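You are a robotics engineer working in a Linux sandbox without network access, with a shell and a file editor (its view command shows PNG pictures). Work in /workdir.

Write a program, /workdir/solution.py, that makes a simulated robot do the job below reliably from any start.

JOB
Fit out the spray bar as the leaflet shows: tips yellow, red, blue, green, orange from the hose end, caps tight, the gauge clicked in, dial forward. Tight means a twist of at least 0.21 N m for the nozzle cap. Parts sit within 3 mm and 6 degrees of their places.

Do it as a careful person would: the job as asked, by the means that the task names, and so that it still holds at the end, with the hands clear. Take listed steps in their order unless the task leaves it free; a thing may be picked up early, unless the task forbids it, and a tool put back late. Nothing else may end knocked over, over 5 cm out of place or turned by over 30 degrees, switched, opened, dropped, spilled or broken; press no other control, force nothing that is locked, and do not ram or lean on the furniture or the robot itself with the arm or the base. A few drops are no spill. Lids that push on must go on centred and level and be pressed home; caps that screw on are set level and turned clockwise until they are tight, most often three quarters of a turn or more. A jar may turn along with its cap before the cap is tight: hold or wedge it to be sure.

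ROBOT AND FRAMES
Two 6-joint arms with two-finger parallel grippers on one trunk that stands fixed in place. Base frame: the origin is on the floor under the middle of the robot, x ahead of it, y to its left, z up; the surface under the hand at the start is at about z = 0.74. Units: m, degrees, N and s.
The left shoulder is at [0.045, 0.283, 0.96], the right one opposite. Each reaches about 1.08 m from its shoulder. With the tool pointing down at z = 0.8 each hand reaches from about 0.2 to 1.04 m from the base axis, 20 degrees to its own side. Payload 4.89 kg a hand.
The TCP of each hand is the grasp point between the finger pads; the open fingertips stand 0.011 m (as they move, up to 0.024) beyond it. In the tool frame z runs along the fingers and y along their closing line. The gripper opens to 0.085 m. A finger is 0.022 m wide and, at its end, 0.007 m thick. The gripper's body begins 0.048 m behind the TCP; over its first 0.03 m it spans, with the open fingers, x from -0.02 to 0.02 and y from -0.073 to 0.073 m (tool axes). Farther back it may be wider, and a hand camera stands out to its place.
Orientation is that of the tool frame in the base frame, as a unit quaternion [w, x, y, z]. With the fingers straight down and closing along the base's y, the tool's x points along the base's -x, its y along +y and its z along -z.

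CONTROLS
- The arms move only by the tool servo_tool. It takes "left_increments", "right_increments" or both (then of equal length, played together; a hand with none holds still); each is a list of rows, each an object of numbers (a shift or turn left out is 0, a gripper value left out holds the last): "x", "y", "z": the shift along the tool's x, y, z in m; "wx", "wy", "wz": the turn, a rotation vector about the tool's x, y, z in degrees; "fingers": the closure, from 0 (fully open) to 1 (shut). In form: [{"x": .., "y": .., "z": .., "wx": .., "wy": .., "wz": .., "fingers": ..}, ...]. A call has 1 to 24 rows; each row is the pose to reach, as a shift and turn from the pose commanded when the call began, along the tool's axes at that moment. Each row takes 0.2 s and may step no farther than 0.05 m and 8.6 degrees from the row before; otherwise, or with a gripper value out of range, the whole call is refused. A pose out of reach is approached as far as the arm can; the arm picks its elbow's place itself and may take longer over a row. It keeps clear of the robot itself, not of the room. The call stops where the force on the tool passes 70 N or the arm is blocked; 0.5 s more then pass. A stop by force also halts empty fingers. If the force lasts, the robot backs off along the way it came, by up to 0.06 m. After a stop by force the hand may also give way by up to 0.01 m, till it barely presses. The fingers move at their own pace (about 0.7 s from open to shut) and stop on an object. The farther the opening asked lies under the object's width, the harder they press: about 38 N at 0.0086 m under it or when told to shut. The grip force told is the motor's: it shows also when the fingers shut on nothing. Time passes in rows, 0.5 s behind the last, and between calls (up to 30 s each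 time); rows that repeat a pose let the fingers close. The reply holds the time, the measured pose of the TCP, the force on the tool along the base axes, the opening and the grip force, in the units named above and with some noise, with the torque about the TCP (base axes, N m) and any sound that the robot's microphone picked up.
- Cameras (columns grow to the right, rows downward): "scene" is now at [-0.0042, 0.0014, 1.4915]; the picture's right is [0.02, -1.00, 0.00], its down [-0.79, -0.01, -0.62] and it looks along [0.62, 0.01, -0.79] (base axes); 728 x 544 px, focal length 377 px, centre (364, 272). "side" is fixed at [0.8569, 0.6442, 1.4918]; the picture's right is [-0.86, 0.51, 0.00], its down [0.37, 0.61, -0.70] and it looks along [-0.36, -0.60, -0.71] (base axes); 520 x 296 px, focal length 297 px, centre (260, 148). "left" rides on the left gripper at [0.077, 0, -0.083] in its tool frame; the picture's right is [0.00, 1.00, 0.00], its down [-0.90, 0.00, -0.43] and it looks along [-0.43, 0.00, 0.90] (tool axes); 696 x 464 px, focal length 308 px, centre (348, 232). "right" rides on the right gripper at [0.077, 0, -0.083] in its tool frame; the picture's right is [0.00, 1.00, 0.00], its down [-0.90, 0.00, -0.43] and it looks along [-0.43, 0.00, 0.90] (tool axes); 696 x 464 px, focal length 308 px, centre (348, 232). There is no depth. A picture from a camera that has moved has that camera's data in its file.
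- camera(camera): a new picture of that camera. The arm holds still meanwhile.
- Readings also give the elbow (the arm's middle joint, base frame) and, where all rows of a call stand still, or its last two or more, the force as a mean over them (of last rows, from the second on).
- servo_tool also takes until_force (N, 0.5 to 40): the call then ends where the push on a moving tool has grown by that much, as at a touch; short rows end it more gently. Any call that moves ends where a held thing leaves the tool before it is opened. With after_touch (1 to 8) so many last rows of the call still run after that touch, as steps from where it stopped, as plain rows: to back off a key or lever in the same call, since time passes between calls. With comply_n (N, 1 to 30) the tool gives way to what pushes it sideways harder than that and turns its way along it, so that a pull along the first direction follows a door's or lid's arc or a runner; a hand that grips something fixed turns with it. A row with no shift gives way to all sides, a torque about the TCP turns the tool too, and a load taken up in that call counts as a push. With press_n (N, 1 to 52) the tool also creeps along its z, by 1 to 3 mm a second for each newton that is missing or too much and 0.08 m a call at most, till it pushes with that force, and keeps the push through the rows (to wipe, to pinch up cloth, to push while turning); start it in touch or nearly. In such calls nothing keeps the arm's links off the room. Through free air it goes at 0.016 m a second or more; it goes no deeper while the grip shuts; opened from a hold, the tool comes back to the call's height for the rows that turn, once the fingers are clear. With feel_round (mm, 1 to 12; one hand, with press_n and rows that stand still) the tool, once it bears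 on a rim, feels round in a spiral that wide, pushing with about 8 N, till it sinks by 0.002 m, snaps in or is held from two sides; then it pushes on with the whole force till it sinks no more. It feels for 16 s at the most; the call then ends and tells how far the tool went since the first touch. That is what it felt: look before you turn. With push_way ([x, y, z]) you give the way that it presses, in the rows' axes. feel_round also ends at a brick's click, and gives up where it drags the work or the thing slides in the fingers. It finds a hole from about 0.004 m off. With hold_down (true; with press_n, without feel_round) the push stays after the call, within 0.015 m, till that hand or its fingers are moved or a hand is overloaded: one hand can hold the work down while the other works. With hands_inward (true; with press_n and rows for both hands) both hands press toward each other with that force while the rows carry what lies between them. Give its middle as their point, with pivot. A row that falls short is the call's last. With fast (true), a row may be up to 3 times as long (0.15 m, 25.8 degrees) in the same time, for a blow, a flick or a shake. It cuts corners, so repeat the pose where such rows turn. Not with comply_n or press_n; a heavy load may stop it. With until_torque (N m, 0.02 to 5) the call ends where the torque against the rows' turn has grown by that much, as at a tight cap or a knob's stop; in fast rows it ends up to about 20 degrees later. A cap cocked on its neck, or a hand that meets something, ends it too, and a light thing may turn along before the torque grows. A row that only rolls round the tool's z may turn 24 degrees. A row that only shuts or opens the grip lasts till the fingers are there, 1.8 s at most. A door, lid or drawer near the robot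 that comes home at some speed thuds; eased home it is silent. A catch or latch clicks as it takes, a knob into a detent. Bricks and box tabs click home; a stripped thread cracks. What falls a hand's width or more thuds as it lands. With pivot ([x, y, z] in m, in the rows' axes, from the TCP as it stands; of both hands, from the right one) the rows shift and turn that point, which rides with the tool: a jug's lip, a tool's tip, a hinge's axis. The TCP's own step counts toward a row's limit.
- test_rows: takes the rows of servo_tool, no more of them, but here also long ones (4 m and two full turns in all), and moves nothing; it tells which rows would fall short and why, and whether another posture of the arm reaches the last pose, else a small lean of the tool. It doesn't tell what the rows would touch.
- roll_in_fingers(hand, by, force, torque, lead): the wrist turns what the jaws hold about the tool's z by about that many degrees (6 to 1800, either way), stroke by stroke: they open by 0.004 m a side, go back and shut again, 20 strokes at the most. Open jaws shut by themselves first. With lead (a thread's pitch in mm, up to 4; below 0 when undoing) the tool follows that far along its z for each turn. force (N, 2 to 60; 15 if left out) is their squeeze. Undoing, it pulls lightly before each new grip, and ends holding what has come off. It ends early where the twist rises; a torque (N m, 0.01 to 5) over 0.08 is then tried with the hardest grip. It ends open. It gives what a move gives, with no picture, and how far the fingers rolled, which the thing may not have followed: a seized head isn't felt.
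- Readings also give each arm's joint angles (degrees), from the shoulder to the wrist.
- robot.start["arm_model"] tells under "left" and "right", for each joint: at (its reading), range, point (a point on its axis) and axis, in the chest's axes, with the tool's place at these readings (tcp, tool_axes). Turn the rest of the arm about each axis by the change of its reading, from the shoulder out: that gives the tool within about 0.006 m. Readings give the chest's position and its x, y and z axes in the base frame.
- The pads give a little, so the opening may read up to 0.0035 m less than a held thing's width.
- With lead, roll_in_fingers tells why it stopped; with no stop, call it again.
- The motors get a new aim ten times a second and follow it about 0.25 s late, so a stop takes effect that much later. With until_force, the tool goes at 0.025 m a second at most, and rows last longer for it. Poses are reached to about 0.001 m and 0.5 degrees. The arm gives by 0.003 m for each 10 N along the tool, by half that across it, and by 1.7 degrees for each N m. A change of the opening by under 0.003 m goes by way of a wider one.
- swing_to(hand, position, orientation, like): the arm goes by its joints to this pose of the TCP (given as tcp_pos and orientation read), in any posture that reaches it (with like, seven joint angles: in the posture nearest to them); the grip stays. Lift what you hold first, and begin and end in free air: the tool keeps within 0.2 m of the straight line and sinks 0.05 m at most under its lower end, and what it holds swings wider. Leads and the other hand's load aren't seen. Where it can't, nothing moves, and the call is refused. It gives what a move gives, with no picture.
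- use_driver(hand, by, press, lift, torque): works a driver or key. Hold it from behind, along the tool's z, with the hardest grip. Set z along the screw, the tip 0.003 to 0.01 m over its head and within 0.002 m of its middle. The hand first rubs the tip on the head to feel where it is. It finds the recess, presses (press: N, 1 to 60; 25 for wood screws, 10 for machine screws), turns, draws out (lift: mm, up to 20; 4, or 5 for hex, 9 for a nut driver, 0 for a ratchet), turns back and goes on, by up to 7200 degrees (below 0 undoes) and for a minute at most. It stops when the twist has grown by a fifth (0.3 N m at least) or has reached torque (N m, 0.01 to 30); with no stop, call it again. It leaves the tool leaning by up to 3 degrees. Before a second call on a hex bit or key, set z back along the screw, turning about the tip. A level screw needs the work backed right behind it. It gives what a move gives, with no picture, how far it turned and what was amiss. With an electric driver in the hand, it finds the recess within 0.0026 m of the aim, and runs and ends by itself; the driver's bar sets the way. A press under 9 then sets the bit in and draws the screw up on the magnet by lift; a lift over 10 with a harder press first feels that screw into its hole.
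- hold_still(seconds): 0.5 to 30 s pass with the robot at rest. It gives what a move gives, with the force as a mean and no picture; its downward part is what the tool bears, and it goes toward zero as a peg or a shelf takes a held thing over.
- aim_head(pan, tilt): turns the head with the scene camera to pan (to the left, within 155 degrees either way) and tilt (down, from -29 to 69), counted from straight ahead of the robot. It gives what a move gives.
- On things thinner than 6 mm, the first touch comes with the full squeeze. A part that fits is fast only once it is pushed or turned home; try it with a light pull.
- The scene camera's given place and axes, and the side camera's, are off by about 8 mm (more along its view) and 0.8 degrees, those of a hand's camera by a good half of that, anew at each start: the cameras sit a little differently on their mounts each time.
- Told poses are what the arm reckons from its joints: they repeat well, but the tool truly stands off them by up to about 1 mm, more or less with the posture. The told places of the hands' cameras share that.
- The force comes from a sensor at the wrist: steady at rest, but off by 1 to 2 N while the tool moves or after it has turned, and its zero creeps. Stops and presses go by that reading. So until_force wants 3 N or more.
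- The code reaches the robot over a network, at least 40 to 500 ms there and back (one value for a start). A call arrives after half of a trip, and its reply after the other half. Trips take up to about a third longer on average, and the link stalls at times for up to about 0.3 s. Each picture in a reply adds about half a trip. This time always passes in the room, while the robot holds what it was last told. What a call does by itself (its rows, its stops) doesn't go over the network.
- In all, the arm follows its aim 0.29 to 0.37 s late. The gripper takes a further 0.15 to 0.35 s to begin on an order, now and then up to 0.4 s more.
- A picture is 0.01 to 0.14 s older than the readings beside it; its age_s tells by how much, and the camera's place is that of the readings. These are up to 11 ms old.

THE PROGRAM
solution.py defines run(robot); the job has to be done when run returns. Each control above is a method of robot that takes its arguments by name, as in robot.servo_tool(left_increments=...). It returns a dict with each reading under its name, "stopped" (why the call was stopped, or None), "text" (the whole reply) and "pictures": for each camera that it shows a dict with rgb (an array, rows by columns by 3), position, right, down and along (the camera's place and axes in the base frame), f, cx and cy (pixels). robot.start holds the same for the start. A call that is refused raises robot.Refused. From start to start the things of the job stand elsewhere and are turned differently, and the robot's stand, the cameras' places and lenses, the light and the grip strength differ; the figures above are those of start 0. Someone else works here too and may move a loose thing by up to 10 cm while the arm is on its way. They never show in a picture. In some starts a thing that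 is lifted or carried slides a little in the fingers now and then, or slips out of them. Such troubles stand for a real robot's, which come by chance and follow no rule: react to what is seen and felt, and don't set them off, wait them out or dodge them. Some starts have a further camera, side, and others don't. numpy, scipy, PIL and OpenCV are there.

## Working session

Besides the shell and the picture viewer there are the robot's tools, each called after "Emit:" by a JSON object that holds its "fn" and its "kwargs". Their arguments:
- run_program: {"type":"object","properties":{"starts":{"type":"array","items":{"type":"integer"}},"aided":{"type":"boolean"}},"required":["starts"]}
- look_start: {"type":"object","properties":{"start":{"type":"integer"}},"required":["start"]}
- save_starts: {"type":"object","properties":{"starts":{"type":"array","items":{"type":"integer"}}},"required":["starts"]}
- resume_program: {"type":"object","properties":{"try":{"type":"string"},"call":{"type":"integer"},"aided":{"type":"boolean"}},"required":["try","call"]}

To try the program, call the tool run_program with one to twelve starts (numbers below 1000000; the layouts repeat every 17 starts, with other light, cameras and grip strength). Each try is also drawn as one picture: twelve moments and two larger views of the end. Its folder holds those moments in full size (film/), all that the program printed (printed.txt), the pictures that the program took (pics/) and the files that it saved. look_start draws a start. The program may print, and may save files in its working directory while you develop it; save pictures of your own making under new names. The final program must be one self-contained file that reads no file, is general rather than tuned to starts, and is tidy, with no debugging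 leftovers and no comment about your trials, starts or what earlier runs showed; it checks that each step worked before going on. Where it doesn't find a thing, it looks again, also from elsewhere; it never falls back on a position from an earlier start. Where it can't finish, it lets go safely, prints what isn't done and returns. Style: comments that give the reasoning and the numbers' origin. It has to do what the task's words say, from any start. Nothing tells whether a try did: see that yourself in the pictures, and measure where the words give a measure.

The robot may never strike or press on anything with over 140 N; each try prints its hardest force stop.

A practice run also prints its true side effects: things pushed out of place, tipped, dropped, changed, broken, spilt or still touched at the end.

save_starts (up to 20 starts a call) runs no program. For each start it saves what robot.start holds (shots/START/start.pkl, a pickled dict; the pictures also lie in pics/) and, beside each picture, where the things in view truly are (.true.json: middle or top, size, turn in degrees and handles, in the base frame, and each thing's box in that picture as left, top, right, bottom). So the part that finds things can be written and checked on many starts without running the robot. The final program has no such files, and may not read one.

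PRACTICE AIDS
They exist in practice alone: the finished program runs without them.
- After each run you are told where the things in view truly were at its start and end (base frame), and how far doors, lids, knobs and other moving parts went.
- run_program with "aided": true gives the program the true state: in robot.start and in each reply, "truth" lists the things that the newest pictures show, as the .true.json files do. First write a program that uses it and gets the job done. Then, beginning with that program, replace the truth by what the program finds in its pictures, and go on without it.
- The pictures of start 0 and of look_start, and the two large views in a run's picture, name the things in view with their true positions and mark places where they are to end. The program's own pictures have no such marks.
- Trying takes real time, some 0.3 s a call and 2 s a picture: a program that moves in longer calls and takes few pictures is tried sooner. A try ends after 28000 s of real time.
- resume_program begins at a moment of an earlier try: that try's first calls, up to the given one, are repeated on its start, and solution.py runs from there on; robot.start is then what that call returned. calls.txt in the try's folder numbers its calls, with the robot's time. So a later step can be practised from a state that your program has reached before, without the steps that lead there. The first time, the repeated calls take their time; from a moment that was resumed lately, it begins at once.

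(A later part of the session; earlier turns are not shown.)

```bash
cd /workdir && cat src/50_handling.py
```

```text
# ---------------------------------------------------------------------------------- handling parts

LEAST_SHARE = 0.35  # of a part's edges, 0.5 to 0.8 are found where it is there, and under 0.25 where it is not


def feel_height(arm, top):
    """How much higher than it was seen the top of a neck is to the touch of the shut fingers."""
    over = Pose(top + fingertip(0) * UP, TOOL_DOWN)
    arm.move(over.shifted(0.1 * UP))
    arm.grip(0)
    arm.move(over.shifted(8 * MM * UP))
    touched = arm.feel(over.shifted(-7 * MM * UP), 0.7 * MM, 3)
    higher = arm.pose.p[2] - over.p[2]
    log("height", touched, mm(higher))  #DEV
    arm.move(over.shifted(0.1 * UP))
    return higher if touched else 0


def take(plan, thing, views, table):
    """Pick a thing up as planned, after a last look from just above it."""
    arm, stance, grip, kind = plan.arm, plan.take, plan.grip, thing.kind
    arm.grip(stance.opening)
    arm.travel(stance.tool.shifted(0.04 * way_out(stance.tool)), Relief(table))
    views = views + [arm.look()]
    pose, share = find_near(views[-1:], kind, [stance.part], level_shifts(4 * MM), (1, 1, 0.1, 0.1, 0.1, 0.1))
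    log("   pregrasp", mm(pose.p - stance.part.p), round(share, 2))  #DEV
    if share < LEAST_SHARE or apart(pose.p, stance.part.p) > 3 * MM:
        raise Setback(f"the {kind.name} is no longer where it was seen")
    pose = fit_edges(views, kind, stance.part, (2, 2, 2, 0.1, 0.1, 0.1))[0]
    log("   refit", mm(pose.p - stance.part.p))  #DEV
    pose = fit_edges(views[-1:], kind, pose, (1, 1, 0.01, 0.1, 0.1, 0.1))[0]
    log("   refit", mm(pose.p - stance.part.p))  #DEV
    goal = pose @ grip.tool
    arm.move(goal.shifted(0.035 * way_out(stance.tool)), SETTLED)
    fingers = hand_skins(round(grip.width, 3))[0]
    gap = stance.tool.out(fingers)[:, 2].min() - table.bar.p[2]
    if gap > 2 * MM:
        arm.feel(goal, 3 * MM)
    elif not arm.feel(goal.shifted(3 * MM * UP), 3 * MM):
        # A flat part needs all the depth there is, so the fingertips feel for the table.
        if arm.feel(goal.shifted(-5 * MM * UP), 0.5 * MM, 3):
            pose = pose.shifted((arm.pose.p[2] + gap - goal.p[2]) * UP)
            log("   table", mm(arm.pose.p[2] + gap - goal.p[2]), "gap", mm(gap))  #DEV
    if arm.pose.p[2] > goal.p[2] + 2 * MM:
        raise Setback(f"a finger met something beside the {kind.name}")
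    arm.grip(0)
    log("   gripped", mm(arm.width), mm(arm.pose.p - goal.p), arm.force)  #DEV
    if abs(arm.width - grip.width) > 3 * MM:
        arm.grip(stance.opening)
        raise Setback(f"the fingers did not close on the {kind.name} as planned")
    held = arm.pose.inverse() @ pose
    arm.load = Thing(kind, held.shifted([0, -held.out(grip.point)[1], 0]))  # the pads centre it between them
    if arm.go(arm.pose.shifted(0.03 * way_out(stance.tool)), 5 * MM, until_force=15)["stopped"]:
        arm.load = None
        arm.grip(stance.opening)
        raise Setback(f"the {kind.name} did not come up freely")
    table.things.remove(thing)


def let_go(arm, opening):
    """Open the fingers and rise clear; returns the part as it was left."""
    left, arm.load = Thing(arm.load.kind, arm.pose @ arm.load.pose), None
    arm.grip(opening)
    arm.move(arm.pose.shifted(0.04 * way_out(arm.pose)))
    return left


def set_down(arm, R, spot, opening, table):
    """Lower the load on a spot of the table, with the tool turned by R, till it touches."""
    load = np.concatenate(arm.load.solids()) @ R.T
    goal = Pose(spot - R @ arm.load.middle * [1, 1, 0] - load[:, 2].min() * UP, R)
    relief = Relief(table)
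    arm.flip(False, relief)
    arm.travel(goal.shifted(0.03 * UP), relief)
    if not arm.feel(goal.shifted(5 * MM * UP), 3 * MM):
        arm.feel(goal.shifted(-8 * MM * UP), 0.7 * MM, 3)
    table.things.append(let_go(arm, opening))


def look_at_place(arm, over, relief):
    """Two views of a place from either side of a pose over it, from which neither hand nor load hides it."""
    views = []
    for side in (-1, 1):
        tool = arm.within_reach(over.shifted(over.R @ [0, 0.045 * side, -0.045] * [1, 1, 0] + 0.025 * UP))
        arm.travel(tool, relief)
        views.append(arm.look())
        for solid in arm.load.solids() if arm.load else []:
            views[-1].blot(views[-1].open, views[-1].tool.out(solid), 3)
    return views


def is_home(place, views, bar):
    """Whether the views show the part in its place, well within the 3 mm and 6 degrees that are allowed."""
    home, kind = bar @ place.home, place.kind
    poses = [home] if kind.round else [home, home @ level_pose([0, 0, 0], 180)]
    seen, _ = match_poses([(view, view.open) for view in views], kind, poses, level_shifts(2 * MM))
    pose, share = fit_edges(views, kind, seen.pose, (2, 2, 2, 0.5, 0.5, 8))
    off = home.into(pose.out(kind.height * UP)) - kind.height * UP
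    turned = 0 if kind.round else angle_between(pose.R[:, 0], home.R[:, 0])
    log("   home?", place.name, round(seen.match, 2), round(share, 2), mm(off), round(turned, 1))  #DEV
    return seen.match > 0.4 and share > LEAST_SHARE and np.abs(off).max() < 2.8 * MM and turned < 5


def find_load(arm, grip, free):
    """Measure the load's pitch and its shift along one direction of the tool; returns how far it has moved.

    One camera can't tell a shift along its line of sight, so the rest is taken to be as it was.
    """
    view, kind, before = arm.look(), arm.load.kind, arm.load.pose
    pivot = Pose(before.out(grip.point))
    pitches = [0] if kind is GAUGE else sorted(range(-42, 43, 7), key=abs)  # the gauge's case hides its stem
    poses = [view.tool @ pivot @ Pose([0, 0, 0], turn([0, pitch, 0])) @ pivot.inverse() @ before for pitch in pitches]
    axes = view.tool.R @ np.column_stack([free, [0, 1, 0], np.cross(free, [0, 1, 0])])
    pose, share = find_near([view], kind, poses, np.outer(np.arange(-12, 12.1, 0.5) * MM, axes[:, 0]),
                            (2, 0.4, 0.2, 1, 1.5, 1), axes)
    held = view.tool.inverse() @ pose
    log("   held", mm(held.out(grip.point) - pivot.p), "foot", mm(held.p - before.p), np.round(turn_vector(held.R @ before.R.T), 1), round(share, 2), mm(arm.width))  #DEV
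    if share < LEAST_SHARE:
        raise Setback(f"the {kind.name} does not sit in the fingers as it should")
    arm.load.pose = held
    return np.linalg.norm(held.out(grip.point) - pivot.p)


def upright_over(arm, R, foot):
    """The tool's pose, turned from R as little as can be, that holds the load upright with its foot on a point."""
    righting = turn_between(R @ arm.load.pose.R[:, 2], UP)
    if np.linalg.norm(righting) > 25:
        raise Setback(f"the {arm.load.kind.name} has tilted in the fingers")
    R = turn(righting * ramp(np.linalg.norm(righting), 1, 3)) @ R  # a degree or so is the measure's own error
    return Pose(foot - R @ arm.load.pose.p, R)


# A part goes in from 1.5 mm off. These offsets (mm) are tried in turn, along the pads and across them.
SEARCH = [(0, 0), (2, 0), (-2, 0), (0, 1.8), (0, -1.8), (4, 0), (-4, 0), (6, 0), (-6, 0)]


def insert(plan, home):
    """Lower the load into its place, lifting it and trying next to that wherever it lands on a rim."""
    arm, place, R = plan.arm, plan.place, plan.leave.tool.R
    across = unit(R[:, 1] * [1, 1, 0])
    along = np.cross(UP, across)
    rim = home + place.depth * UP
    free = np.array([1.0, 0, 0])
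    arm.move(upright_over(arm, R, rim + 0.02 * UP))
    if find_load(arm, plan.grip, free) > 2.6 * MM:
        # It has slid. A touch on the rim tells its height, and then the picture tells the rest.
        aside = rim + (13 if place.kind is CAP else 6.5) * MM * across
        arm.move(upright_over(arm, R, aside + 0.015 * UP), SETTLED)
        if arm.feel(upright_over(arm, R, aside - 0.01 * UP), 0.7 * MM, 3):
            arm.load.pose = arm.load.pose.shifted((rim - arm.pose.out(arm.load.pose.p))[2] * arm.pose.R[2])
        free = unit(along @ arm.pose.R * [1, 0, 1])
        arm.move(upright_over(arm, R, rim + 0.02 * UP))
        find_load(arm, plan.grip, free)
    # A strainer drops the last stretch by itself, and so may a cap; the others are lowered till they bear.
    if place.kind is STRAINER:
        lowest, enough = plan.leave.part.p[2], rim[2] - 6 * MM
    else:
        lowest, enough = home[2] - 6 * MM, home[2] + min(place.depth / 2, 3.5 * MM)
    force = 8 if place.kind is GAUGE else 5
    for offset in SEARCH:
        foot = rim + np.array(offset) @ [along, across] * MM
        arm.move(upright_over(arm, R, foot + 4 * MM * UP), SETTLED)
        if not arm.feel(upright_over(arm, R, np.r_[foot[:2], rim[2] - 5 * MM]), MM, force):
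            arm.feel(upright_over(arm, R, np.r_[foot[:2], lowest]), 1.5 * MM, force)
        reached = arm.pose.out(arm.load.pose.p)
        log("   insert", offset, mm(reached - home), arm.force)  #DEV
        if reached[2] < enough:
            return
        arm.move(upright_over(arm, R, foot + 0.02 * UP))
        find_load(arm, plan.grip, free)
    raise Setback(f"the {place.kind.name} would not go in")


def click_in(arm):
    """Push the gauge home and try it with a light pull. Its catch takes at 4 N and lets go at 5 to 6 N."""
    if not any("snap" in sound for sound in arm.sounds):
        arm.feel(arm.pose.shifted(-10 * MM * UP), force=12)
    pushed = arm.pose
    holds = arm.feel(pushed.shifted(4 * MM * UP), 0.3 * MM, 3)
    log("   pull", holds, mm(arm.pose.p - pushed.p), arm.force, arm.sounds)  #DEV
    arm.feel(pushed.shifted(-6 * MM * UP), force=8)
    if not ("snap" in arm.sounds[-1] if arm.sounds else holds):
        raise Setback("the gauge has not clicked in")


def tighten(arm, foot, relief):
    """Screw down the cap that rests on its thread with its foot on a point."""
    goal = arm.rolled(Pose(foot + (3.5 * MM + fingertip(31 * MM)) * UP, TOOL_DOWN), 0)
    arm.grip(44 * MM)
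    arm.travel(goal.shifted(0.03 * UP), relief)
    if arm.feel(goal, 3 * MM):
        raise Setback("a finger met the cap")
    # The thread has a pitch of 2 mm and runs for three turns. 0.32 N m is half as much again as is asked for;
    # should the pads slip before that, 0.26 N m will do.
    rolled, stopped = 0, None
    for _ in range(5):
        reply = arm.read(arm.robot.roll_in_fingers(hand=arm.side, by=max(1300 - rolled, 360), force=15, lead=2,
                                                   torque=0.32 if rolled < 1250 else 0.26))
        log("   roll", reply["fingers rolled"], reply["strokes"], mm(arm.pose.p - goal.p), reply[arm.side + "_moment"], mm(arm.width))  #DEV
        rolled, stopped = rolled + reply["fingers rolled"], reply["stopped"]
        if stopped:
            break
    arm.move(arm.pose.shifted(0.04 * UP))
    if "torque asked for" not in str(stopped):
        raise Setback("the cap did not come tight")


def fit(plan, table):
    """Carry the load to its place, measure both, put it in and see that it is home."""
    arm, place, relief = plan.arm, plan.place, Relief(table)
    home = arm.bar.out(place.home.p)
    over = upright_over(arm, plan.leave.tool.R, home + (place.depth + 0.02) * UP)
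    arm.flip(plan.leave.flipped, relief)
    views = look_at_place(arm, over, relief)
    if place.beneath and not is_home(place.beneath, views, arm.bar):
        table.filled.remove(place.beneath)
        table.astray[place.beneath] = home
        raise Setback(f"{place.beneath.name} is not seen to be home")
    # The arm errs differently in each posture, and its camera with it, so the place is measured in this one.
    expected = arm.bar @ place.landmark.pose
    seen, share = find_near(views, place.landmark.kind, [expected], level_shifts(3 * MM), (2, 2, 0.7, 0.1, 0.1, 0.1))
    log("   landmark", mm(seen.p - expected.p), round(share, 2))  #DEV
    if share > LEAST_SHARE:
        home += (seen.p - expected.p) * (0.4 if place.kind is CAP else 1)  # a tip has a millimetre of play
    arm.sounds.clear()
    insert(plan, home)
    if place.kind is GAUGE:
        click_in(arm)
    let_go(arm, plan.leave.opening)
    if not is_home(place, look_at_place(arm, over, relief), arm.bar):
        table.astray[place] = home
        raise Setback(f"{place.name} is not seen to be home")
    table.filled.append(place)
```

```bash
cd /workdir && cat src/60_job.py
```

```text
# ----------------------------------------------------------------------------------------- the job

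TRIES = 12  # for each place; a part that has to be turned over takes two or three of them


class Job:
    """One arm works at a time, while the other waits at the side."""

    def __init__(self, robot):
        self.robot, self.arms = robot, [Arm(robot, "left"), Arm(robot, "right")]
        self.arm, self.table, self.plan, self.surveys = self.arms[0], None, None, 0
        self.tries, self.tight = dict.fromkeys(PLACES, 0), []

    def park(self, arm):
        aside = Pose([0.45, 0.58 * arm.sign, 1.1], TOOL_DOWN)
        if np.linalg.norm(arm.pose.p - aside.p) < 0.02:
            return
        if self.table:
            relief = Relief(self.table)
            arm.flip(False, relief)
            arm.travel(aside, relief)
        else:
            arm.move(aside)

    def hand_over(self, arm):
        if arm is not self.arm:
            self.park(self.arm)
        self.arm = arm
        if self.table:
            self.table.reckon_from(arm.bar)

    def find_bar(self, arm):
        """Measure the bar and the mount of the arm's camera; returns the views that it took."""
        bar = self.arms[0].bar
        for aim in (None, (0, 50), (15, 55), (-15, 55), (0, 42), (30, 50), (-30, 50)):
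            if aim:
                self.park(arm)
                self.robot.aim_head(pan=aim[0], tilt=aim[1])
            if aim or not bar:
                bar = find_bar_roughly(View(self.robot.camera(camera="scene")["pictures"]["scene"]))
            if not bar:
                continue
            # Turning and leaning the hand tells an error of the mount from an error of the bar's place.
            target, views = bar.out([0.04 - 0.06 * arm.sign, 0, NECK_TOP]), []
            for yaw, lean, distance in ((0, 0, 0.24), (80, 0, 0.22), (0, 20, 0.22),
                                        (-90, 25, 0.24), (-90, 0, 0.22), (-160, 0, 0.24)):
                R = tool_axes(yaw * arm.sign, [-lean * arm.sign, 0, 0])
                arm.go(Pose(target - R @ CAMERA.out([0, 0, distance]), R))
                views.append(arm.look())
            mount, bar, error = calibrate(views, bar) or (None, None, np.inf)
            log("calibrated", arm.side, mount, bar and bar.p, error)  #DEV
            if error < 0.5:
                arm.mount, arm.bar = mount, bar.shifted(feel_height(arm, bar.out(BORES[2])) * UP)
                LOG[arm.side] = dict(mount=mount, bar=(bar.p, bar.R))  #DEV
                return views
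        raise Setback("the bar was not found")

    def sweep(self, arm):
        """Views of an arm's half of the table from above the leaflet's height, from new places each time."""
        yaw = (0, -70, 70)[self.surveys % 3] * arm.sign
        R, views = tool_axes(yaw), []
        arm.move(arm.within_reach(arm.pose.shifted(max(0, TABLE_Z + 0.25 - arm.pose.p[2]) * UP)))
        arm.grip(FULL_OPENING)
        for out, ys in ((0.11, (0.09, -0.03, -0.16, -0.29)), (0.33, (-0.29, -0.16, -0.03, 0.09))):
            for y in ys:
                tool = arm.within_reach(Pose(arm.bar.out([0.04 - out * arm.sign, y, 0.33]) - R @ CAMERA_AT, R))
                if self.table:
                    arm.hover(tool, Relief(self.table))
                else:
                    arm.move(tool)
                views.append(arm.look())
        return views

    def survey(self, sought=None):
        """Look over the whole table with both hands."""
        views = []
        for arm in sorted(self.arms, key=lambda arm: arm is not self.arm):
            self.hand_over(arm)
            views += [] if arm.bar else self.find_bar(arm)
            views += self.sweep(arm)
        self.surveys += 1
        self.table = self.table or Table(self.arm.bar)
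        self.table.update(views, sought)
        log("survey", [(t.kind.name[:3], round(float(t.match), 2)) for t in self.table.things if t.kind not in SOCKETS])  #DEV

    def look_round(self, spot):
        """Close views of a spot from four sides."""
        arm, relief, views = self.arm, Relief(self.table), []
        over = Pose(np.r_[spot[:2], max(TABLE_Z + 0.135, spot[2] + 0.1)], TOOL_DOWN)
        for roll in np.array([135, 45, -45, -135]) * (1 if arm.posture(arm.pose)[1] > 0 else -1):
            arm.hover(arm.rolled(over, roll) @ Pose([0.055, 0, 0]), relief)
            if not views:
                arm.grip(FULL_OPENING)
            views.append(arm.look())
        return views

    def inspect(self, thing):
        """Look closely at where a thing was; returns it as it is now, and the views."""
        table, views = self.table, self.look_round(thing.middle)
        table.things.remove(thing)
        for radius in (0.08, 0.2):
            if thing.middle[2] > TABLE_Z + 0.06:
                self.find_perched(thing.kind, thing.pose.p, views)
            else:
                table.update(views, thing.kind, thing.middle, radius)
            found = min(table.loose(thing.kind), key=lambda other: apart(other.middle, thing.middle), default=None)
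            if found: log("   inspect", radius, mm(found.middle - thing.middle), "at", mm(found.middle), "tilt", round(angle_between(found.pose.R[:, 2], UP)), round(found.match, 2))  #DEV
            if found and apart(found.middle, thing.middle) < 0.03:
                return found, views
        raise Setback(f"the {thing.kind.name} is no longer where it was seen")

    def find_perched(self, kind, foot, views):
        """Look for a part that rests up on the bar near a point, and note it as loose."""
        thing = identify([(view, view.open) for view in views], kind, foot)
        log("   perched", kind.name, mm(thing.pose.p - foot), round(angle_between(thing.pose.R[:, 2], UP)), thing.match)  #DEV
        if thing.match > LEAST_MATCH + 0.1:
            self.table.things.append(thing)

    def trace(self, place, last_seen):
        """Look for a part that has gone astray: in its place, on it, and round where it was last."""
        home = self.table.bar.out(place.home.p)
        if apart(home, last_seen) < 0.08:
            self.hand_over(min(self.arms, key=lambda arm: apart(arm.base, home)))
        views = self.look_round(home if apart(home, last_seen) < 0.08 else last_seen * [1, 1, 0])
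        self.table.update(views, place.kind, last_seen, 0.22)
        if apart(home, last_seen) < 0.08:
            if place.kind is not GAUGE and is_home(place, views, self.table.bar):  # a gauge is to be felt home
                self.table.filled.append(place)
            else:
                self.find_perched(place.kind, home, views)

    def choose_plan(self, arms, thing, place):
        """The best way to fit a thing, or else to bring it to where it can be fitted from; None if there is neither."""
        relief, plans = Relief(self.table, thing), []
        for arm in arms if place else []:
            if not any(plan.cost < 2 for plan in plans):
                plans += filter(None, [plan_fitting(arm, thing, place, relief)])
        if not any(plan.cost < DETOUR for plan in plans):
            spot = relief.free_spot(thing.middle, lambda p: self.arms[0].reaches(p) & self.arms[1].reaches(p))
            plans += filter(None, [plan_setting_down(arm, thing, spot, relief) for arm in arms])
        return min(plans, key=lambda plan: plan.cost, default=None)

    def choose_thing(self, place):
        """The part to go for, with a plan. If all that fit are hemmed in, it is a neighbour to be cleared away."""
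        # The places are filled from the hose end on, so the part nearest to that end has the shortest way.
        fitting = sorted(self.table.loose(place.kind), key=lambda thing: self.table.bar.into(thing.middle)[0])
        neighbours = [other for kind in KINDS if kind is not place.kind for other in self.table.loose(kind)
                      if any(apart(other.middle, thing.middle) < 0.05 for thing in fitting)]
        for thing in fitting + neighbours:
            between = (thing.middle + self.table.bar.out(place.home.p)) / 2
            plan = self.choose_plan(sorted(self.arms, key=lambda arm: apart(arm.base, between)), thing,
                                    place if thing in fitting else None)
            if plan:
                return thing, plan
        self.tries[place] += 2
        self.survey(place.kind)
        raise Setback(f"no {place.kind.name} was at hand, so the table was looked over again")

    def fasten(self, place):
        """Tighten a cap, with the arm at work unless that would be nearly stretched out."""
        home = self.table.bar.out(place.home.p)
        self.hand_over(min(self.arms, key=lambda arm: max(apart(arm.base, home), 0.8) - 0.01 * (arm is self.arm)))
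        tighten(self.arm, self.table.bar.out(place.home.p), Relief(self.table))
        self.tight.append(place)

    def work_on(self, place):
        """Make one move towards filling a place: fit a part, or set it down where it is easier to take."""
        log("==", place.name)  #DEV
        if place in self.table.astray:
            return self.trace(place, self.table.astray.pop(place))
        if place in self.table.filled:
            return self.fasten(place)
        thing, plan = self.choose_thing(place)
        self.hand_over(plan.arm)
        thing, views = self.inspect(thing)
        plan = self.plan = self.choose_plan([self.arm], thing, place if thing.kind is place.kind else None)
        if not plan:
            raise Setback(f"there is no room for the fingers round the {thing.kind.name}")
        g = plan.grip; q = g.tool.into(g.point); p = plan; log(f"   plan {p.arm.side} c{p.cost:.1f} w{g.width*1000:.0f} o{q[0]*1000:.0f} d{(fingertip(g.width)-q[2])*1000:.1f} take c{p.take.cost:.1f} lean{angle_between(p.take.tool.R[:,2],-UP):.0f} op{p.take.opening*1000:.0f} leave c{p.leave.cost:.1f} lean{angle_between(p.leave.tool.R[:,2],-UP):.0f}{' FLIP'*p.leave.flipped}{' DOWN'*(not p.place)}")  #DEV
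        take(plan, thing, views, self.table)
        if plan.place:
            fit(plan, self.table)
        else:
            spot = np.r_[plan.leave.part.out(thing.kind.middle)[:2], self.table.bar.p[2]]
            set_down(self.arm, plan.leave.tool.R, spot, plan.leave.opening, self.table)

    def recover(self, place):
        """After a setback: rise clear, and set down whatever is still held the way it was picked up."""
        arm, table = self.arm, self.table
        for _ in range(4):
            try:
                if arm.load and arm.width < 4 * MM:
                    arm.load, table.astray[place] = None, arm.pose.p
                arm.move(arm.within_reach(arm.pose.shifted(0.045 * way_out(arm.pose))))
                if arm.load:
                    taken = self.plan.take.tool
                    spot = Relief(table).free_spot(taken.p, arm.reaches)
                    R = turn((bearing(spot - arm.base) - bearing(taken.p - arm.base)) * UP) @ taken.R
                    set_down(arm, R, spot, self.plan.grip.openings[0][0], table)
                arm.flip(False, Relief(table))
                return
            except (Setback, self.robot.Refused) as setback:
                print(f"While getting clear: {setback}")

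    def places_left(self):
        filled = self.table.filled if self.table else []
        return [place for place in PLACES if place not in (self.tight if place.kind is CAP else filled)]

    def fit_out(self):
        for arm in self.arms:
            self.park(arm)
        self.survey()
        while ready := [place for place in self.places_left()
                        if self.tries[place] < TRIES and place.beneath not in self.places_left()]:
            self.tries[ready[0]] += 1
            if LOG["t"] > LIMIT: break  #DEV
            try:
                self.work_on(ready[0])
            except (Setback, self.robot.Refused) as setback:
                print(f"Setback with {ready[0].name}: {setback}")
                log("SETBACK", setback)  #DEV
                self.recover(ready[0])


def run(robot):
    job = Job(robot)
    for step in (job.fit_out, lambda: job.park(job.arm)):
        try:
            step()
        except (Setback, robot.Refused) as setback:
            print(f"Stopped: {setback}")
    left = job.places_left()
    print("Not done: " + ", ".join(place.name for place in left) if left else "The spray bar is fitted out.")
    log("END", len(left), time.process_time())  #DEV
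```

```bash
cd /workdir && cat src/20_view.py src/22_bar.py src/30_world.py
```

```text
# ---------------------------------------------------------------------------------------- pictures

def mount_pose(mount):
    """A camera's true frame in its told one, from a shift in mm and a turn in degrees."""
    return Pose(mount[:3] * MM, turn(mount[3:]))


# Middle hue, half the hue's spread, and the saturations at which a colour begins to count and counts fully.
HUES = {"yellow": (53, 11, 0.35, 0.65), "red": (2, 10, 0.2, 0.5), "blue": (217, 16, 0.35, 0.6),
        "green": (139, 14, 0.31, 0.5), "orange": (25, 8, 0.42, 0.62), "brass": (52, 16, 0.35, 0.5)}


def colour_maps(rgb, names):
    """How much each pixel looks like each of the named colours, from 0 to 1, as channels."""
    hue, sat, val = cv2.split(cv2.cvtColor(rgb, cv2.COLOR_RGB2HSV))
    maps = []
    for name in names:
        if name in HUES:
            middle, spread, pale, full = HUES[name]
            maps.append(ramp(np.abs(wrap(hue - middle)), spread + 5, spread) * ramp(sat, pale, full)
                        * ramp(val, 0.06, 0.12))
        elif name == "black":
            maps.append(ramp(val, 0.42, 0.05) * ramp(val * sat, 0.085, 0.05))
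        elif name == "wood":
            maps.append(ramp(np.abs(hue - 40), 25, 18) * ramp(np.abs(sat - 0.33), 0.2, 0.14) * ramp(val, 0.2, 0.27))
        else:  # the table's weakest channel is 0.36
            maps.append(ramp(val * (1 - sat), *{"white": (0.39, 0.72), "steel": (0.38, 0.53)}[name]))
    return np.dstack(maps)


class View:
    """A picture with its camera's pose, its colours scaled so that the table always looks the same."""

    def __init__(self, picture, mount=np.zeros(6), width=None):
        self.told = Pose(picture["position"], np.column_stack([picture[k] for k in ("right", "down", "along")]))
        self.pose = self.told @ mount_pose(mount)
        self.tool, self.width = self.told @ CAMERA.inverse(), width
        self.f = picture["f"]
        self.centre = np.array([picture["cx"], picture["cy"]]) - 0.5  # pixel centres are whole numbers
        rgb = np.asarray(picture["rgb"], np.float32) / 255
        hue, sat, val = cv2.split(cv2.cvtColor(cv2.blur(rgb, (5, 5)), cv2.COLOR_RGB2HSV))
        table = (hue > 90) & (hue < 190) & (sat > 0.08) & (sat < 0.45) & (val > 0.15)
        if table.mean() > 0.02:
            rgb = rgb * (TABLE_COLOUR / np.median(rgb[table], axis=0))
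        self.rgb = rgb
        self.grey = rgb.mean(axis=2)
        self.tones = np.log(rgb + 0.12)  # edges are about as strong in these in the shade as in the light
        self.grain = np.median(np.linalg.norm(self.tones[::4, 2::4] - self.tones[::4, :-2:4], axis=2))
        self.open = np.ones_like(self.grey)  # 0 where the hand is in the way
        if width is not None:
            for solid in finger_solids(width) + [PALM]:
                self.blot(self.open, self.tool.out(solid), 2)

    def blot(self, mask, points, border):
        """Clear the outline of some points, and a border of so many pixels, from a mask."""
        points = points[self.pose.into(points)[:, 2] > 0.01]
        if len(points) > 2:
            outline = cv2.convexHull(np.round(self.project(points)).astype(np.int32))
            cv2.fillConvexPoly(mask, outline, 0)
            cv2.polylines(mask, [outline], True, 0, 2 * border)

    def project(self, points, pose=None):
        q = (pose or self.pose).into(points)
        return self.centre + self.f * q[..., :2] / np.maximum(q[..., 2:], 1e-3)

    def ray(self, pixels):
        n = (np.asarray(pixels, float) - self.centre) / self.f
        return unit(np.concatenate([n, np.ones_like(n[..., :1])], -1) @ self.pose.R.T)

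    def at_height(self, pixels, z):
        d = self.ray(pixels)
        return self.pose.p + d * (z - self.pose.p[2]) / np.minimum(d[..., 2:], -1e-3)

    def pixel_size(self, point):
        return self.pose.into(point)[2] / self.f

    def sample(self, image, points, smooth=cv2.INTER_LINEAR):
        """The image's values where a two-dimensional array of points appears."""
        return cv2.remap(image, self.project(points).astype(np.float32), None, smooth)

    def shows(self, point, margin=12):
        u, v = self.project(point)
        return margin < u < 696 - margin and margin < v < (400 if abs(u - 348) < 80 else 265)


def find_circle(view, image, centre, radius, search):
    """A level circle outside which the image is higher than inside.

    Returns its centre at the given height, its radius and the contrast of its weaker stretches.
    """
    px = view.pixel_size(centre)
    out = heading(np.arange(0, 360, 9.0))
    steps = np.arange(-search, search + px / 2, 0.7 * px)
    tried = centre + np.stack(np.meshgrid(steps, steps, [0]), -1).reshape(-1, 1, 3)
    rise = (view.sample(image, tried + out * (radius + 1.3 * px))
            - view.sample(image, tried + out * (radius - 1.3 * px)))
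    # Leaving out the strongest stretches keeps a single bright edge from passing for a circle.
    contrast = np.sort(rise, axis=1)[:, :28].mean(axis=1)
    centre = tried[contrast.argmax(), 0]
    across = np.linspace(-2.5, 2.5, 21)
    between = (across[1:] + across[:-1]) / 2
    design = np.c_[out[:, :2], np.ones(len(out))]
    for _ in range(3):
        profile = view.sample(image, centre + out[:, None] * (radius + across * px)[:, None], cv2.INTER_CUBIC)
        slope = np.maximum(np.diff(profile, axis=1), 0) ** 2 * np.exp(-between ** 2 / 8) + 1e-12
        edge = (slope * between).sum(axis=1) / slope.sum(axis=1)
        weight = np.ones(len(out))
        for _ in range(4):
            fit = np.linalg.lstsq(design * weight[:, None], edge * weight, rcond=None)[0]
            weight = 1 / np.hypot(1, (edge - design @ fit) / 0.4)
        centre = centre + np.array([fit[0], fit[1], 0]) * px
        radius += fit[2] * px
    return centre, radius, float(contrast.max())
# ------------------------------------------------------------ finding the bar, calibrating cameras

def find_bar_roughly(view):
    """The bar's frame to about 2 cm, from its two brass ends and the black necks between them."""
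    hue, sat, val = cv2.split(cv2.cvtColor(view.rgb, cv2.COLOR_RGB2HSV))
    brass = (hue > 33) & (hue < 62) & (sat > 0.5) & (val > 0.2)
    _, _, stats, middles = cv2.connectedComponentsWithStats(brass.astype(np.uint8))
    ends = view.at_height(middles[1:][stats[1:, cv2.CC_STAT_AREA] >= 5], TABLE_Z + 0.032)
    ends = ends[(ends[:, 0] > 0.3) & (ends[:, 0] < 1.05) & (np.abs(ends[:, 1]) < 0.8)]
    brass = cv2.GaussianBlur(brass.astype(np.float32), (0, 0), 1)
    black = cv2.GaussianBlur(ramp(val, 0.33, 0.21), (0, 0), 1)
    evidence = [(black, NECK_X, 0.03), (black, NECK_X, 0.072), (-black, NECK_X, 0.11),
                (-black, [-0.152, -0.032, 0.032, 0.097], 0.035),
                (brass, [-0.188, -0.172, 0.24], 0.03), (brass, [COUPLER_X], 0.06)]
    shifts = np.arange(-0.021, 0.022, 0.003)
    best, bar = 2.2, None  # a perfect match scores 4
    for hose, far_end in itertools.permutations(ends, 2):
        if abs(np.linalg.norm(far_end - hose) - 0.395) > 0.04:
            continue
        middle = hose + 0.46 * (far_end - hose)
        tried = grid(middle[0] + shifts, middle[1] + shifts, [TABLE_Z],
                     bearing(far_end - hose) + np.arange(-5, 5.1, 0.5)).reshape(-1, 1, 4)
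        score = sum(view.sample(image, tried[..., :3] + heading(tried[..., 3]) * np.array(xs)[:, None] + z * UP).mean(1)
                    for image, xs, z in evidence)
        if score.max() > best:
            best, found = score.max(), tried[score.argmax(), 0]
            bar = level_pose(found[:3], found[3])
    return bar


def find_row(view, bar, aside, up, yaw):
    """The bar's frame, moved by up to so many mm and degrees, that puts its necks on a view's blackest spots."""
    necks = BORES[:len(NECK_X)]
    darkness = -cv2.GaussianBlur(np.log(view.grey + 0.03), (0, 0), 3 * MM / view.pixel_size(bar.out(necks[2])))
    shifts = np.arange(-aside, aside + 1, 2)
    tried = grid(shifts, shifts, np.arange(-up, up + 1, 4), np.arange(-yaw, yaw + 1)).reshape(len(shifts), -1, 4)
    origins, yaws = bar.p + tried[..., :3] * MM, bearing(bar.R[:, 0]) + tried[..., 3]
    score = sum(view.sample(darkness, origins + x * heading(yaws) + z * UP) for x, _, z in necks)
    best = np.unravel_index(score.argmax(), score.shape)
    return level_pose(origins[best], yaws[best])


def find_bores(view, bar):
    """Where the bores of the necks and the coupler appear in a view, as (number, pixel) pairs."""
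    found = []
    for i, bore in enumerate(bar.out(BORES)):
        if view.shows(bore) and angle_between(view.pose.p - bore, UP) < 48:
            centre, radius, contrast = find_circle(view, view.grey, bore, BORE_RADIUS, 3.5 * MM)
            if contrast > 0.04 and abs(radius - BORE_RADIUS) < 0.6 * MM:
                found.append((i, view.project(centre)))
    return found


def find_pad_edges(views):
    """Points on the open pads' end edges (tool frame), where they appear, and the edges' normals there."""
    view = views[0]
    # The fingers stay put in the picture while the background changes, so the median shows them cleanly.
    image = np.median([v.grey for v in views], axis=0).astype(np.float32)
    half, end = view.width / 2, fingertip(view.width)
    points, outward = [], []
    for side in (-1, 1):
        points += [[x, side * half, end] for x in np.linspace(-7, 7, 8) * MM]
        points += [[-11 * MM, side * half, end - z] for z in np.linspace(6, 34, 8) * MM]
        outward += [[0, -side * MM, 0]] * 16
    points = np.array(points)
    pixels = view.project(view.tool.out(points))
    along = unit(np.repeat(pixels[7::8] - pixels[::8], 8, axis=0))
    normals = along[:, ::-1] * [1, -1]
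    normals *= np.sign(((view.project(view.tool.out(points + outward)) - pixels) * normals).sum(1, keepdims=True))
    steps = np.arange(-7, 7.1, 0.25)
    profile = cv2.remap(image, (pixels[:, None] + normals[:, None] * steps[:, None]).astype(np.float32),
                        None, cv2.INTER_CUBIC)
    slope = np.maximum(np.gradient(profile, axis=1), 0) ** 4 + 1e-15
    return points, pixels + normals * ((slope * steps).sum(1) / slope.sum(1))[:, None], normals


def calibrate(views, bar):
    """Fit a hand camera's mount and the bar's frame together to views of the bar from several sides.

    Returns both and the median error in pixels, or None if too few bores were seen.
    """
    def errors(x, sightings, pads):
        mount, bores = mount_pose(x[:6]), level_pose(x[6:9] * MM, x[9]).out(BORES)
        bores[:, 2] += BORES[:, 0] * np.radians(x[10]) - 0.3 * MM  # the dark edge lies down the chamfer
        out = [view.project(bores[i], view.told @ mount) - pixel for view, i, pixel in sightings]
        if pads:
            points, pixels, normals = pads
            seen = views[0].project(views[0].tool.out(points), views[0].told @ mount)
            out.append(0.7 * ((seen - pixels) * normals).sum(axis=1))
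        return np.concatenate(out + [x[:3] * 0.03, x[3:6] * 0.3, (x[8:9] - TABLE_Z / MM) * 0.1, x[10:] * 2])

    bar = find_row(views[0], bar, 48, 28, 6)
    bar.p[2] = TABLE_Z
    x = np.r_[np.zeros(6), bar.p / MM, bearing(bar.R[:, 0]), 0]
    for search, with_pads in (((24, 28, 2), False), ((6, 4, 1), False), ((0, 0, 0), True)):
        sightings = [(view, i, pixel) for view in views
                     for i, pixel in find_bores(view, find_row(view, bar, *search))]
        if len(sightings) < 2 * len(views):
            return None
        pads = find_pad_edges(views) if with_pads else None
        for scale in (5, 0.5):
            x = least_squares(errors, x, loss="cauchy", f_scale=scale, args=(sightings, pads)).x
        bar = level_pose(x[6:9] * MM, x[9])
        for view in views:
            view.pose = view.told @ mount_pose(x[:6])
    return x[:6], bar, float(np.median(np.abs(errors(x, sightings, None))))
# ------------------------------------------------------------------------------ what is on the table

def find_leaflet(views, guess, search):
    """The leaflet's frame, from where paper borders on the table along its lower edge and its sides."""
    edge = [[x, 0, 0] for x in np.linspace(-0.19, 0.19, 10)]
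    inward = [LEAFLET_SLOPE] * 10
    for side, up in itertools.product((-1, 1), np.linspace(0.03, 0.2, 5)):
        edge.append([0.21 * side, 0, 0] + up * LEAFLET_SLOPE)
        inward.append([-side, 0, 0])
    edge, inward = np.array(edge) + 5 * MM * UP, np.array(inward)
    papers = [cv2.blur(colour_maps(view.rgb, ["steel"]), (3, 3)) for view in views]

    def scores(poses, band):
        inner, outer = (np.concatenate([(pose.out(edge + side * band * inward) + shifts[:, None])
                                        for pose, shifts in poses]) for side in (1, -1))
        return sum((view.sample(paper, inner) - view.sample(paper, outer))
                   * view.sample(view.open, inner) * view.sample(view.open, outer)
                   for view, paper in zip(views, papers)).sum(axis=1)

    found = guess
    for reach, step, yaws in ((search, 16 * MM, range(-20, 21, 4)), (15 * MM, 5 * MM, range(-3, 4)),
                              (6 * MM, 2 * MM, (-1, -0.5, 0, 0.5, 1))):
        shifts = grid(np.arange(-reach, reach + MM, step), np.arange(-reach, reach + MM, step), [0]).reshape(-1, 3)
        poses = [(found @ level_pose([0, 0, 0], yaw), shifts) for yaw in yaws]
        moved = np.linalg.norm(found.p + shifts - guess.p, axis=1)
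        best = (scores(poses, step) - np.tile(5 * moved, len(poses))).argmax()
        found = poses[best // len(shifts)][0].shifted(shifts[best % len(shifts)])
    # A glimpse of a corner isn't enough to move it: four more points of its edge must be explained.
    old, new = scores([(guess, np.zeros((1, 3))), (found, np.zeros((1, 3)))], 6 * MM)
    return found if new > old + 4 else guess


class Table:
    """The bar and the places filled on it, the leaflet, the wooden holders and the loose parts, as last seen."""

    def __init__(self, bar):
        self.bar, self.leaflet, self.things, self.filled = bar, bar @ Pose([0, 0.2, 0]), [], []
        self.ground = bar.out(grid(np.arange(-0.59, 0.69, SCAN_STEP), np.arange(-0.375, 0.375, SCAN_STEP), [0]))[:, :, 0]
        self.wood = np.zeros(self.ground.shape[:2], np.uint8)
        self.astray = {}  # the places whose parts have gone astray, and where each was last

    def reckon_from(self, bar):
        """Shift everything to where another arm, which sees the bar a few mm elsewhere, will find it."""
        shift, self.bar = bar.p - self.bar.p, bar
        self.ground, self.leaflet = self.ground + shift, self.leaflet.shifted(shift)
        for thing in self.things:
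            thing.pose = thing.pose.shifted(shift)

    def fixed_solids(self):
        return ([self.bar.out(solid) for solid in BAR_SOLIDS]
                + [solid for place in self.filled for solid in Thing(place.kind, self.bar @ place.home).solids()])

    def holds(self, points, margin=0.005):
        """Whether points lie over the table's top, which measures 1.3 by 0.8 m round the bar."""
        local = self.bar.into(points)
        return (np.abs(local[..., 0] - 0.05) < 0.65 - margin) & (np.abs(local[..., 1]) < 0.39 - margin)

    def holders(self):
        """Where the ground is covered by wood, sockets included."""
        return cv2.morphologyEx(self.wood, cv2.MORPH_CLOSE, disc(5))

    def loose(self, kind):
        """The loose parts of a kind; if more were seen than there can be, those that matched best."""
        wanted = sum(place.kind is kind and place not in self.filled for place in PLACES)
        return sorted((thing for thing in self.things if thing.kind is kind), key=lambda thing: -thing.match)[:wanted]

    def sights(self, views):
        sights = [(view, view.open.copy()) for view in views]
        for view, usable in sights:
            for solid in self.fixed_solids() + [self.leaflet.out(LEAFLET)]:
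                view.blot(usable, solid, 2)
        return sights

    def update(self, views, sought, centre=None, radius=np.inf):
        """Replace what is known round a centre, or everywhere, by what the views show of it."""
        def inside(points):
            return apart(points, self.bar.p if centre is None else centre) < radius

        self.leaflet = find_leaflet(views, self.leaflet, 0.3 if centre is None else 0.11)
        rows, columns = np.nonzero(inside(self.ground))
        if not len(rows):
            return
        window = np.s_[max(rows.min() - 8, 0):rows.max() + 9, max(columns.min() - 8, 0):columns.max() + 9]
        ground, sights = self.ground[window], self.sights(views)
        unseen = [thing for thing in self.things
                  if centre is not None and (not inside(thing.middle) or len(best_sights(sights, thing.middle)) < 2)]
        strength, witnesses = scan(sights, ground)
        seen = inside(ground) & (witnesses[1] > 1.8)
        self.wood[window][seen] = cv2.morphologyEx((strength[1, ..., 0] > 0.68).astype(np.uint8), cv2.MORPH_OPEN,
                                                   np.ones((3, 3)))[seen]
        found = [thing for thing in find_things(sights, ground, strength, self.holders()[window], sought)
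                 if self.holds(thing.middle)]
        self.things = found + [thing for thing in unseen
                               if all(np.linalg.norm(thing.middle - new.middle) > 9 * MM for new in found)]


class Relief:
    """The height of all that is on the table but one thing, on a grid of 1 mm in the base frame."""

    CORNER, CELLS = np.array([0.1, -1.0]), (1100, 2000)

    def __init__(self, table, without=None):
        self.table, floor = table, table.bar.p[2]
        heights = np.full(self.CELLS, floor, np.float32)
        heights[self.cells(table.ground[table.holders() > 0])] = floor + 12 * MM
        heights = cv2.dilate(heights, disc(2))
        solids = table.fixed_solids() + [table.bar.out(PLATE)]
        solids += [solid for thing in table.things if thing is not without for solid in thing.solids()]
        # The leaflet, a light card, is drawn as a staircase that stands 8 mm proud of it.
        solids += [table.leaflet.out(box([-220, 220], [y - 8, 165], [14 + 1.73 * y])) for y in range(0, 151, 5)]
        for solid in sorted(solids, key=lambda points: points[:, 2].max()):
            outline = cv2.convexHull(np.stack(self.cells(solid)[::-1], axis=-1))
            cv2.fillConvexPoly(heights, outline, float(max(solid[:, 2].max(), floor)))
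        self.grown = {}  # the heights, spread sideways by so many mm
        for before, margin in itertools.pairwise((0, 1, 3, 6, 11)):
            heights = self.grown[margin] = cv2.dilate(heights, disc(margin - before))
        self.grown[70] = np.kron(cv2.dilate(heights[5::10, 5::10], disc(6)), np.ones((10, 10), np.float32))

    def cells(self, points):
        index = np.clip((points[..., :2] - self.CORNER) / MM + 0.5, 0, np.array(self.CELLS) - 1).astype(np.int32)
        return index[..., 0], index[..., 1]

    def headroom(self, points, margin):
        """How far the lowest of some points is above whatever lies within a margin (mm) beside it."""
        return (points[..., 2] - self.grown[margin][self.cells(points)]).min(axis=-1)

    def crowding(self, tool, widths, joints):
        """The cost of how near the hand, at one or several poses, and the wrist's joints come to things."""
        fingers, rest = (tool.out(points) for points in hand_skins(*np.round(widths, 4)))
        cost = barred((self.headroom(fingers, 1) < 0.7 * MM) | (self.headroom(rest, 3) < 3 * MM)
                      | (self.headroom(joints, 70) < 68 * MM))  # the joints' housings are 58 mm in radius
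        rest = rest - 6 * MM * UP
        for points, margin, price in ((fingers, 3, 1.8), (fingers, 6, 0.8), (fingers, 11, 0.4), (rest, 6, 4), (rest, 11, 1)):
            cost = cost + price * (self.headroom(points, margin) < 0)
        return cost

    def free_spot(self, near, allowed):
        """A spot of the bare table with up to 9 cm of room round it, and close to a point if there is a choice."""
        ground = self.table.ground
        bare = (self.grown[3][self.cells(ground)] < ground[..., 2] + 3 * MM) & self.table.holds(ground, 0.05)
        room = cv2.distanceTransform(bare.astype(np.uint8), cv2.DIST_L2, 5) * SCAN_STEP
        cost = 0.1 * apart(ground, near) - np.minimum(room, 0.09) + barred(~allowed(ground))
        return np.r_[ground.reshape(-1, 3)[cost.argmin(), :2], self.table.bar.p[2]]
```

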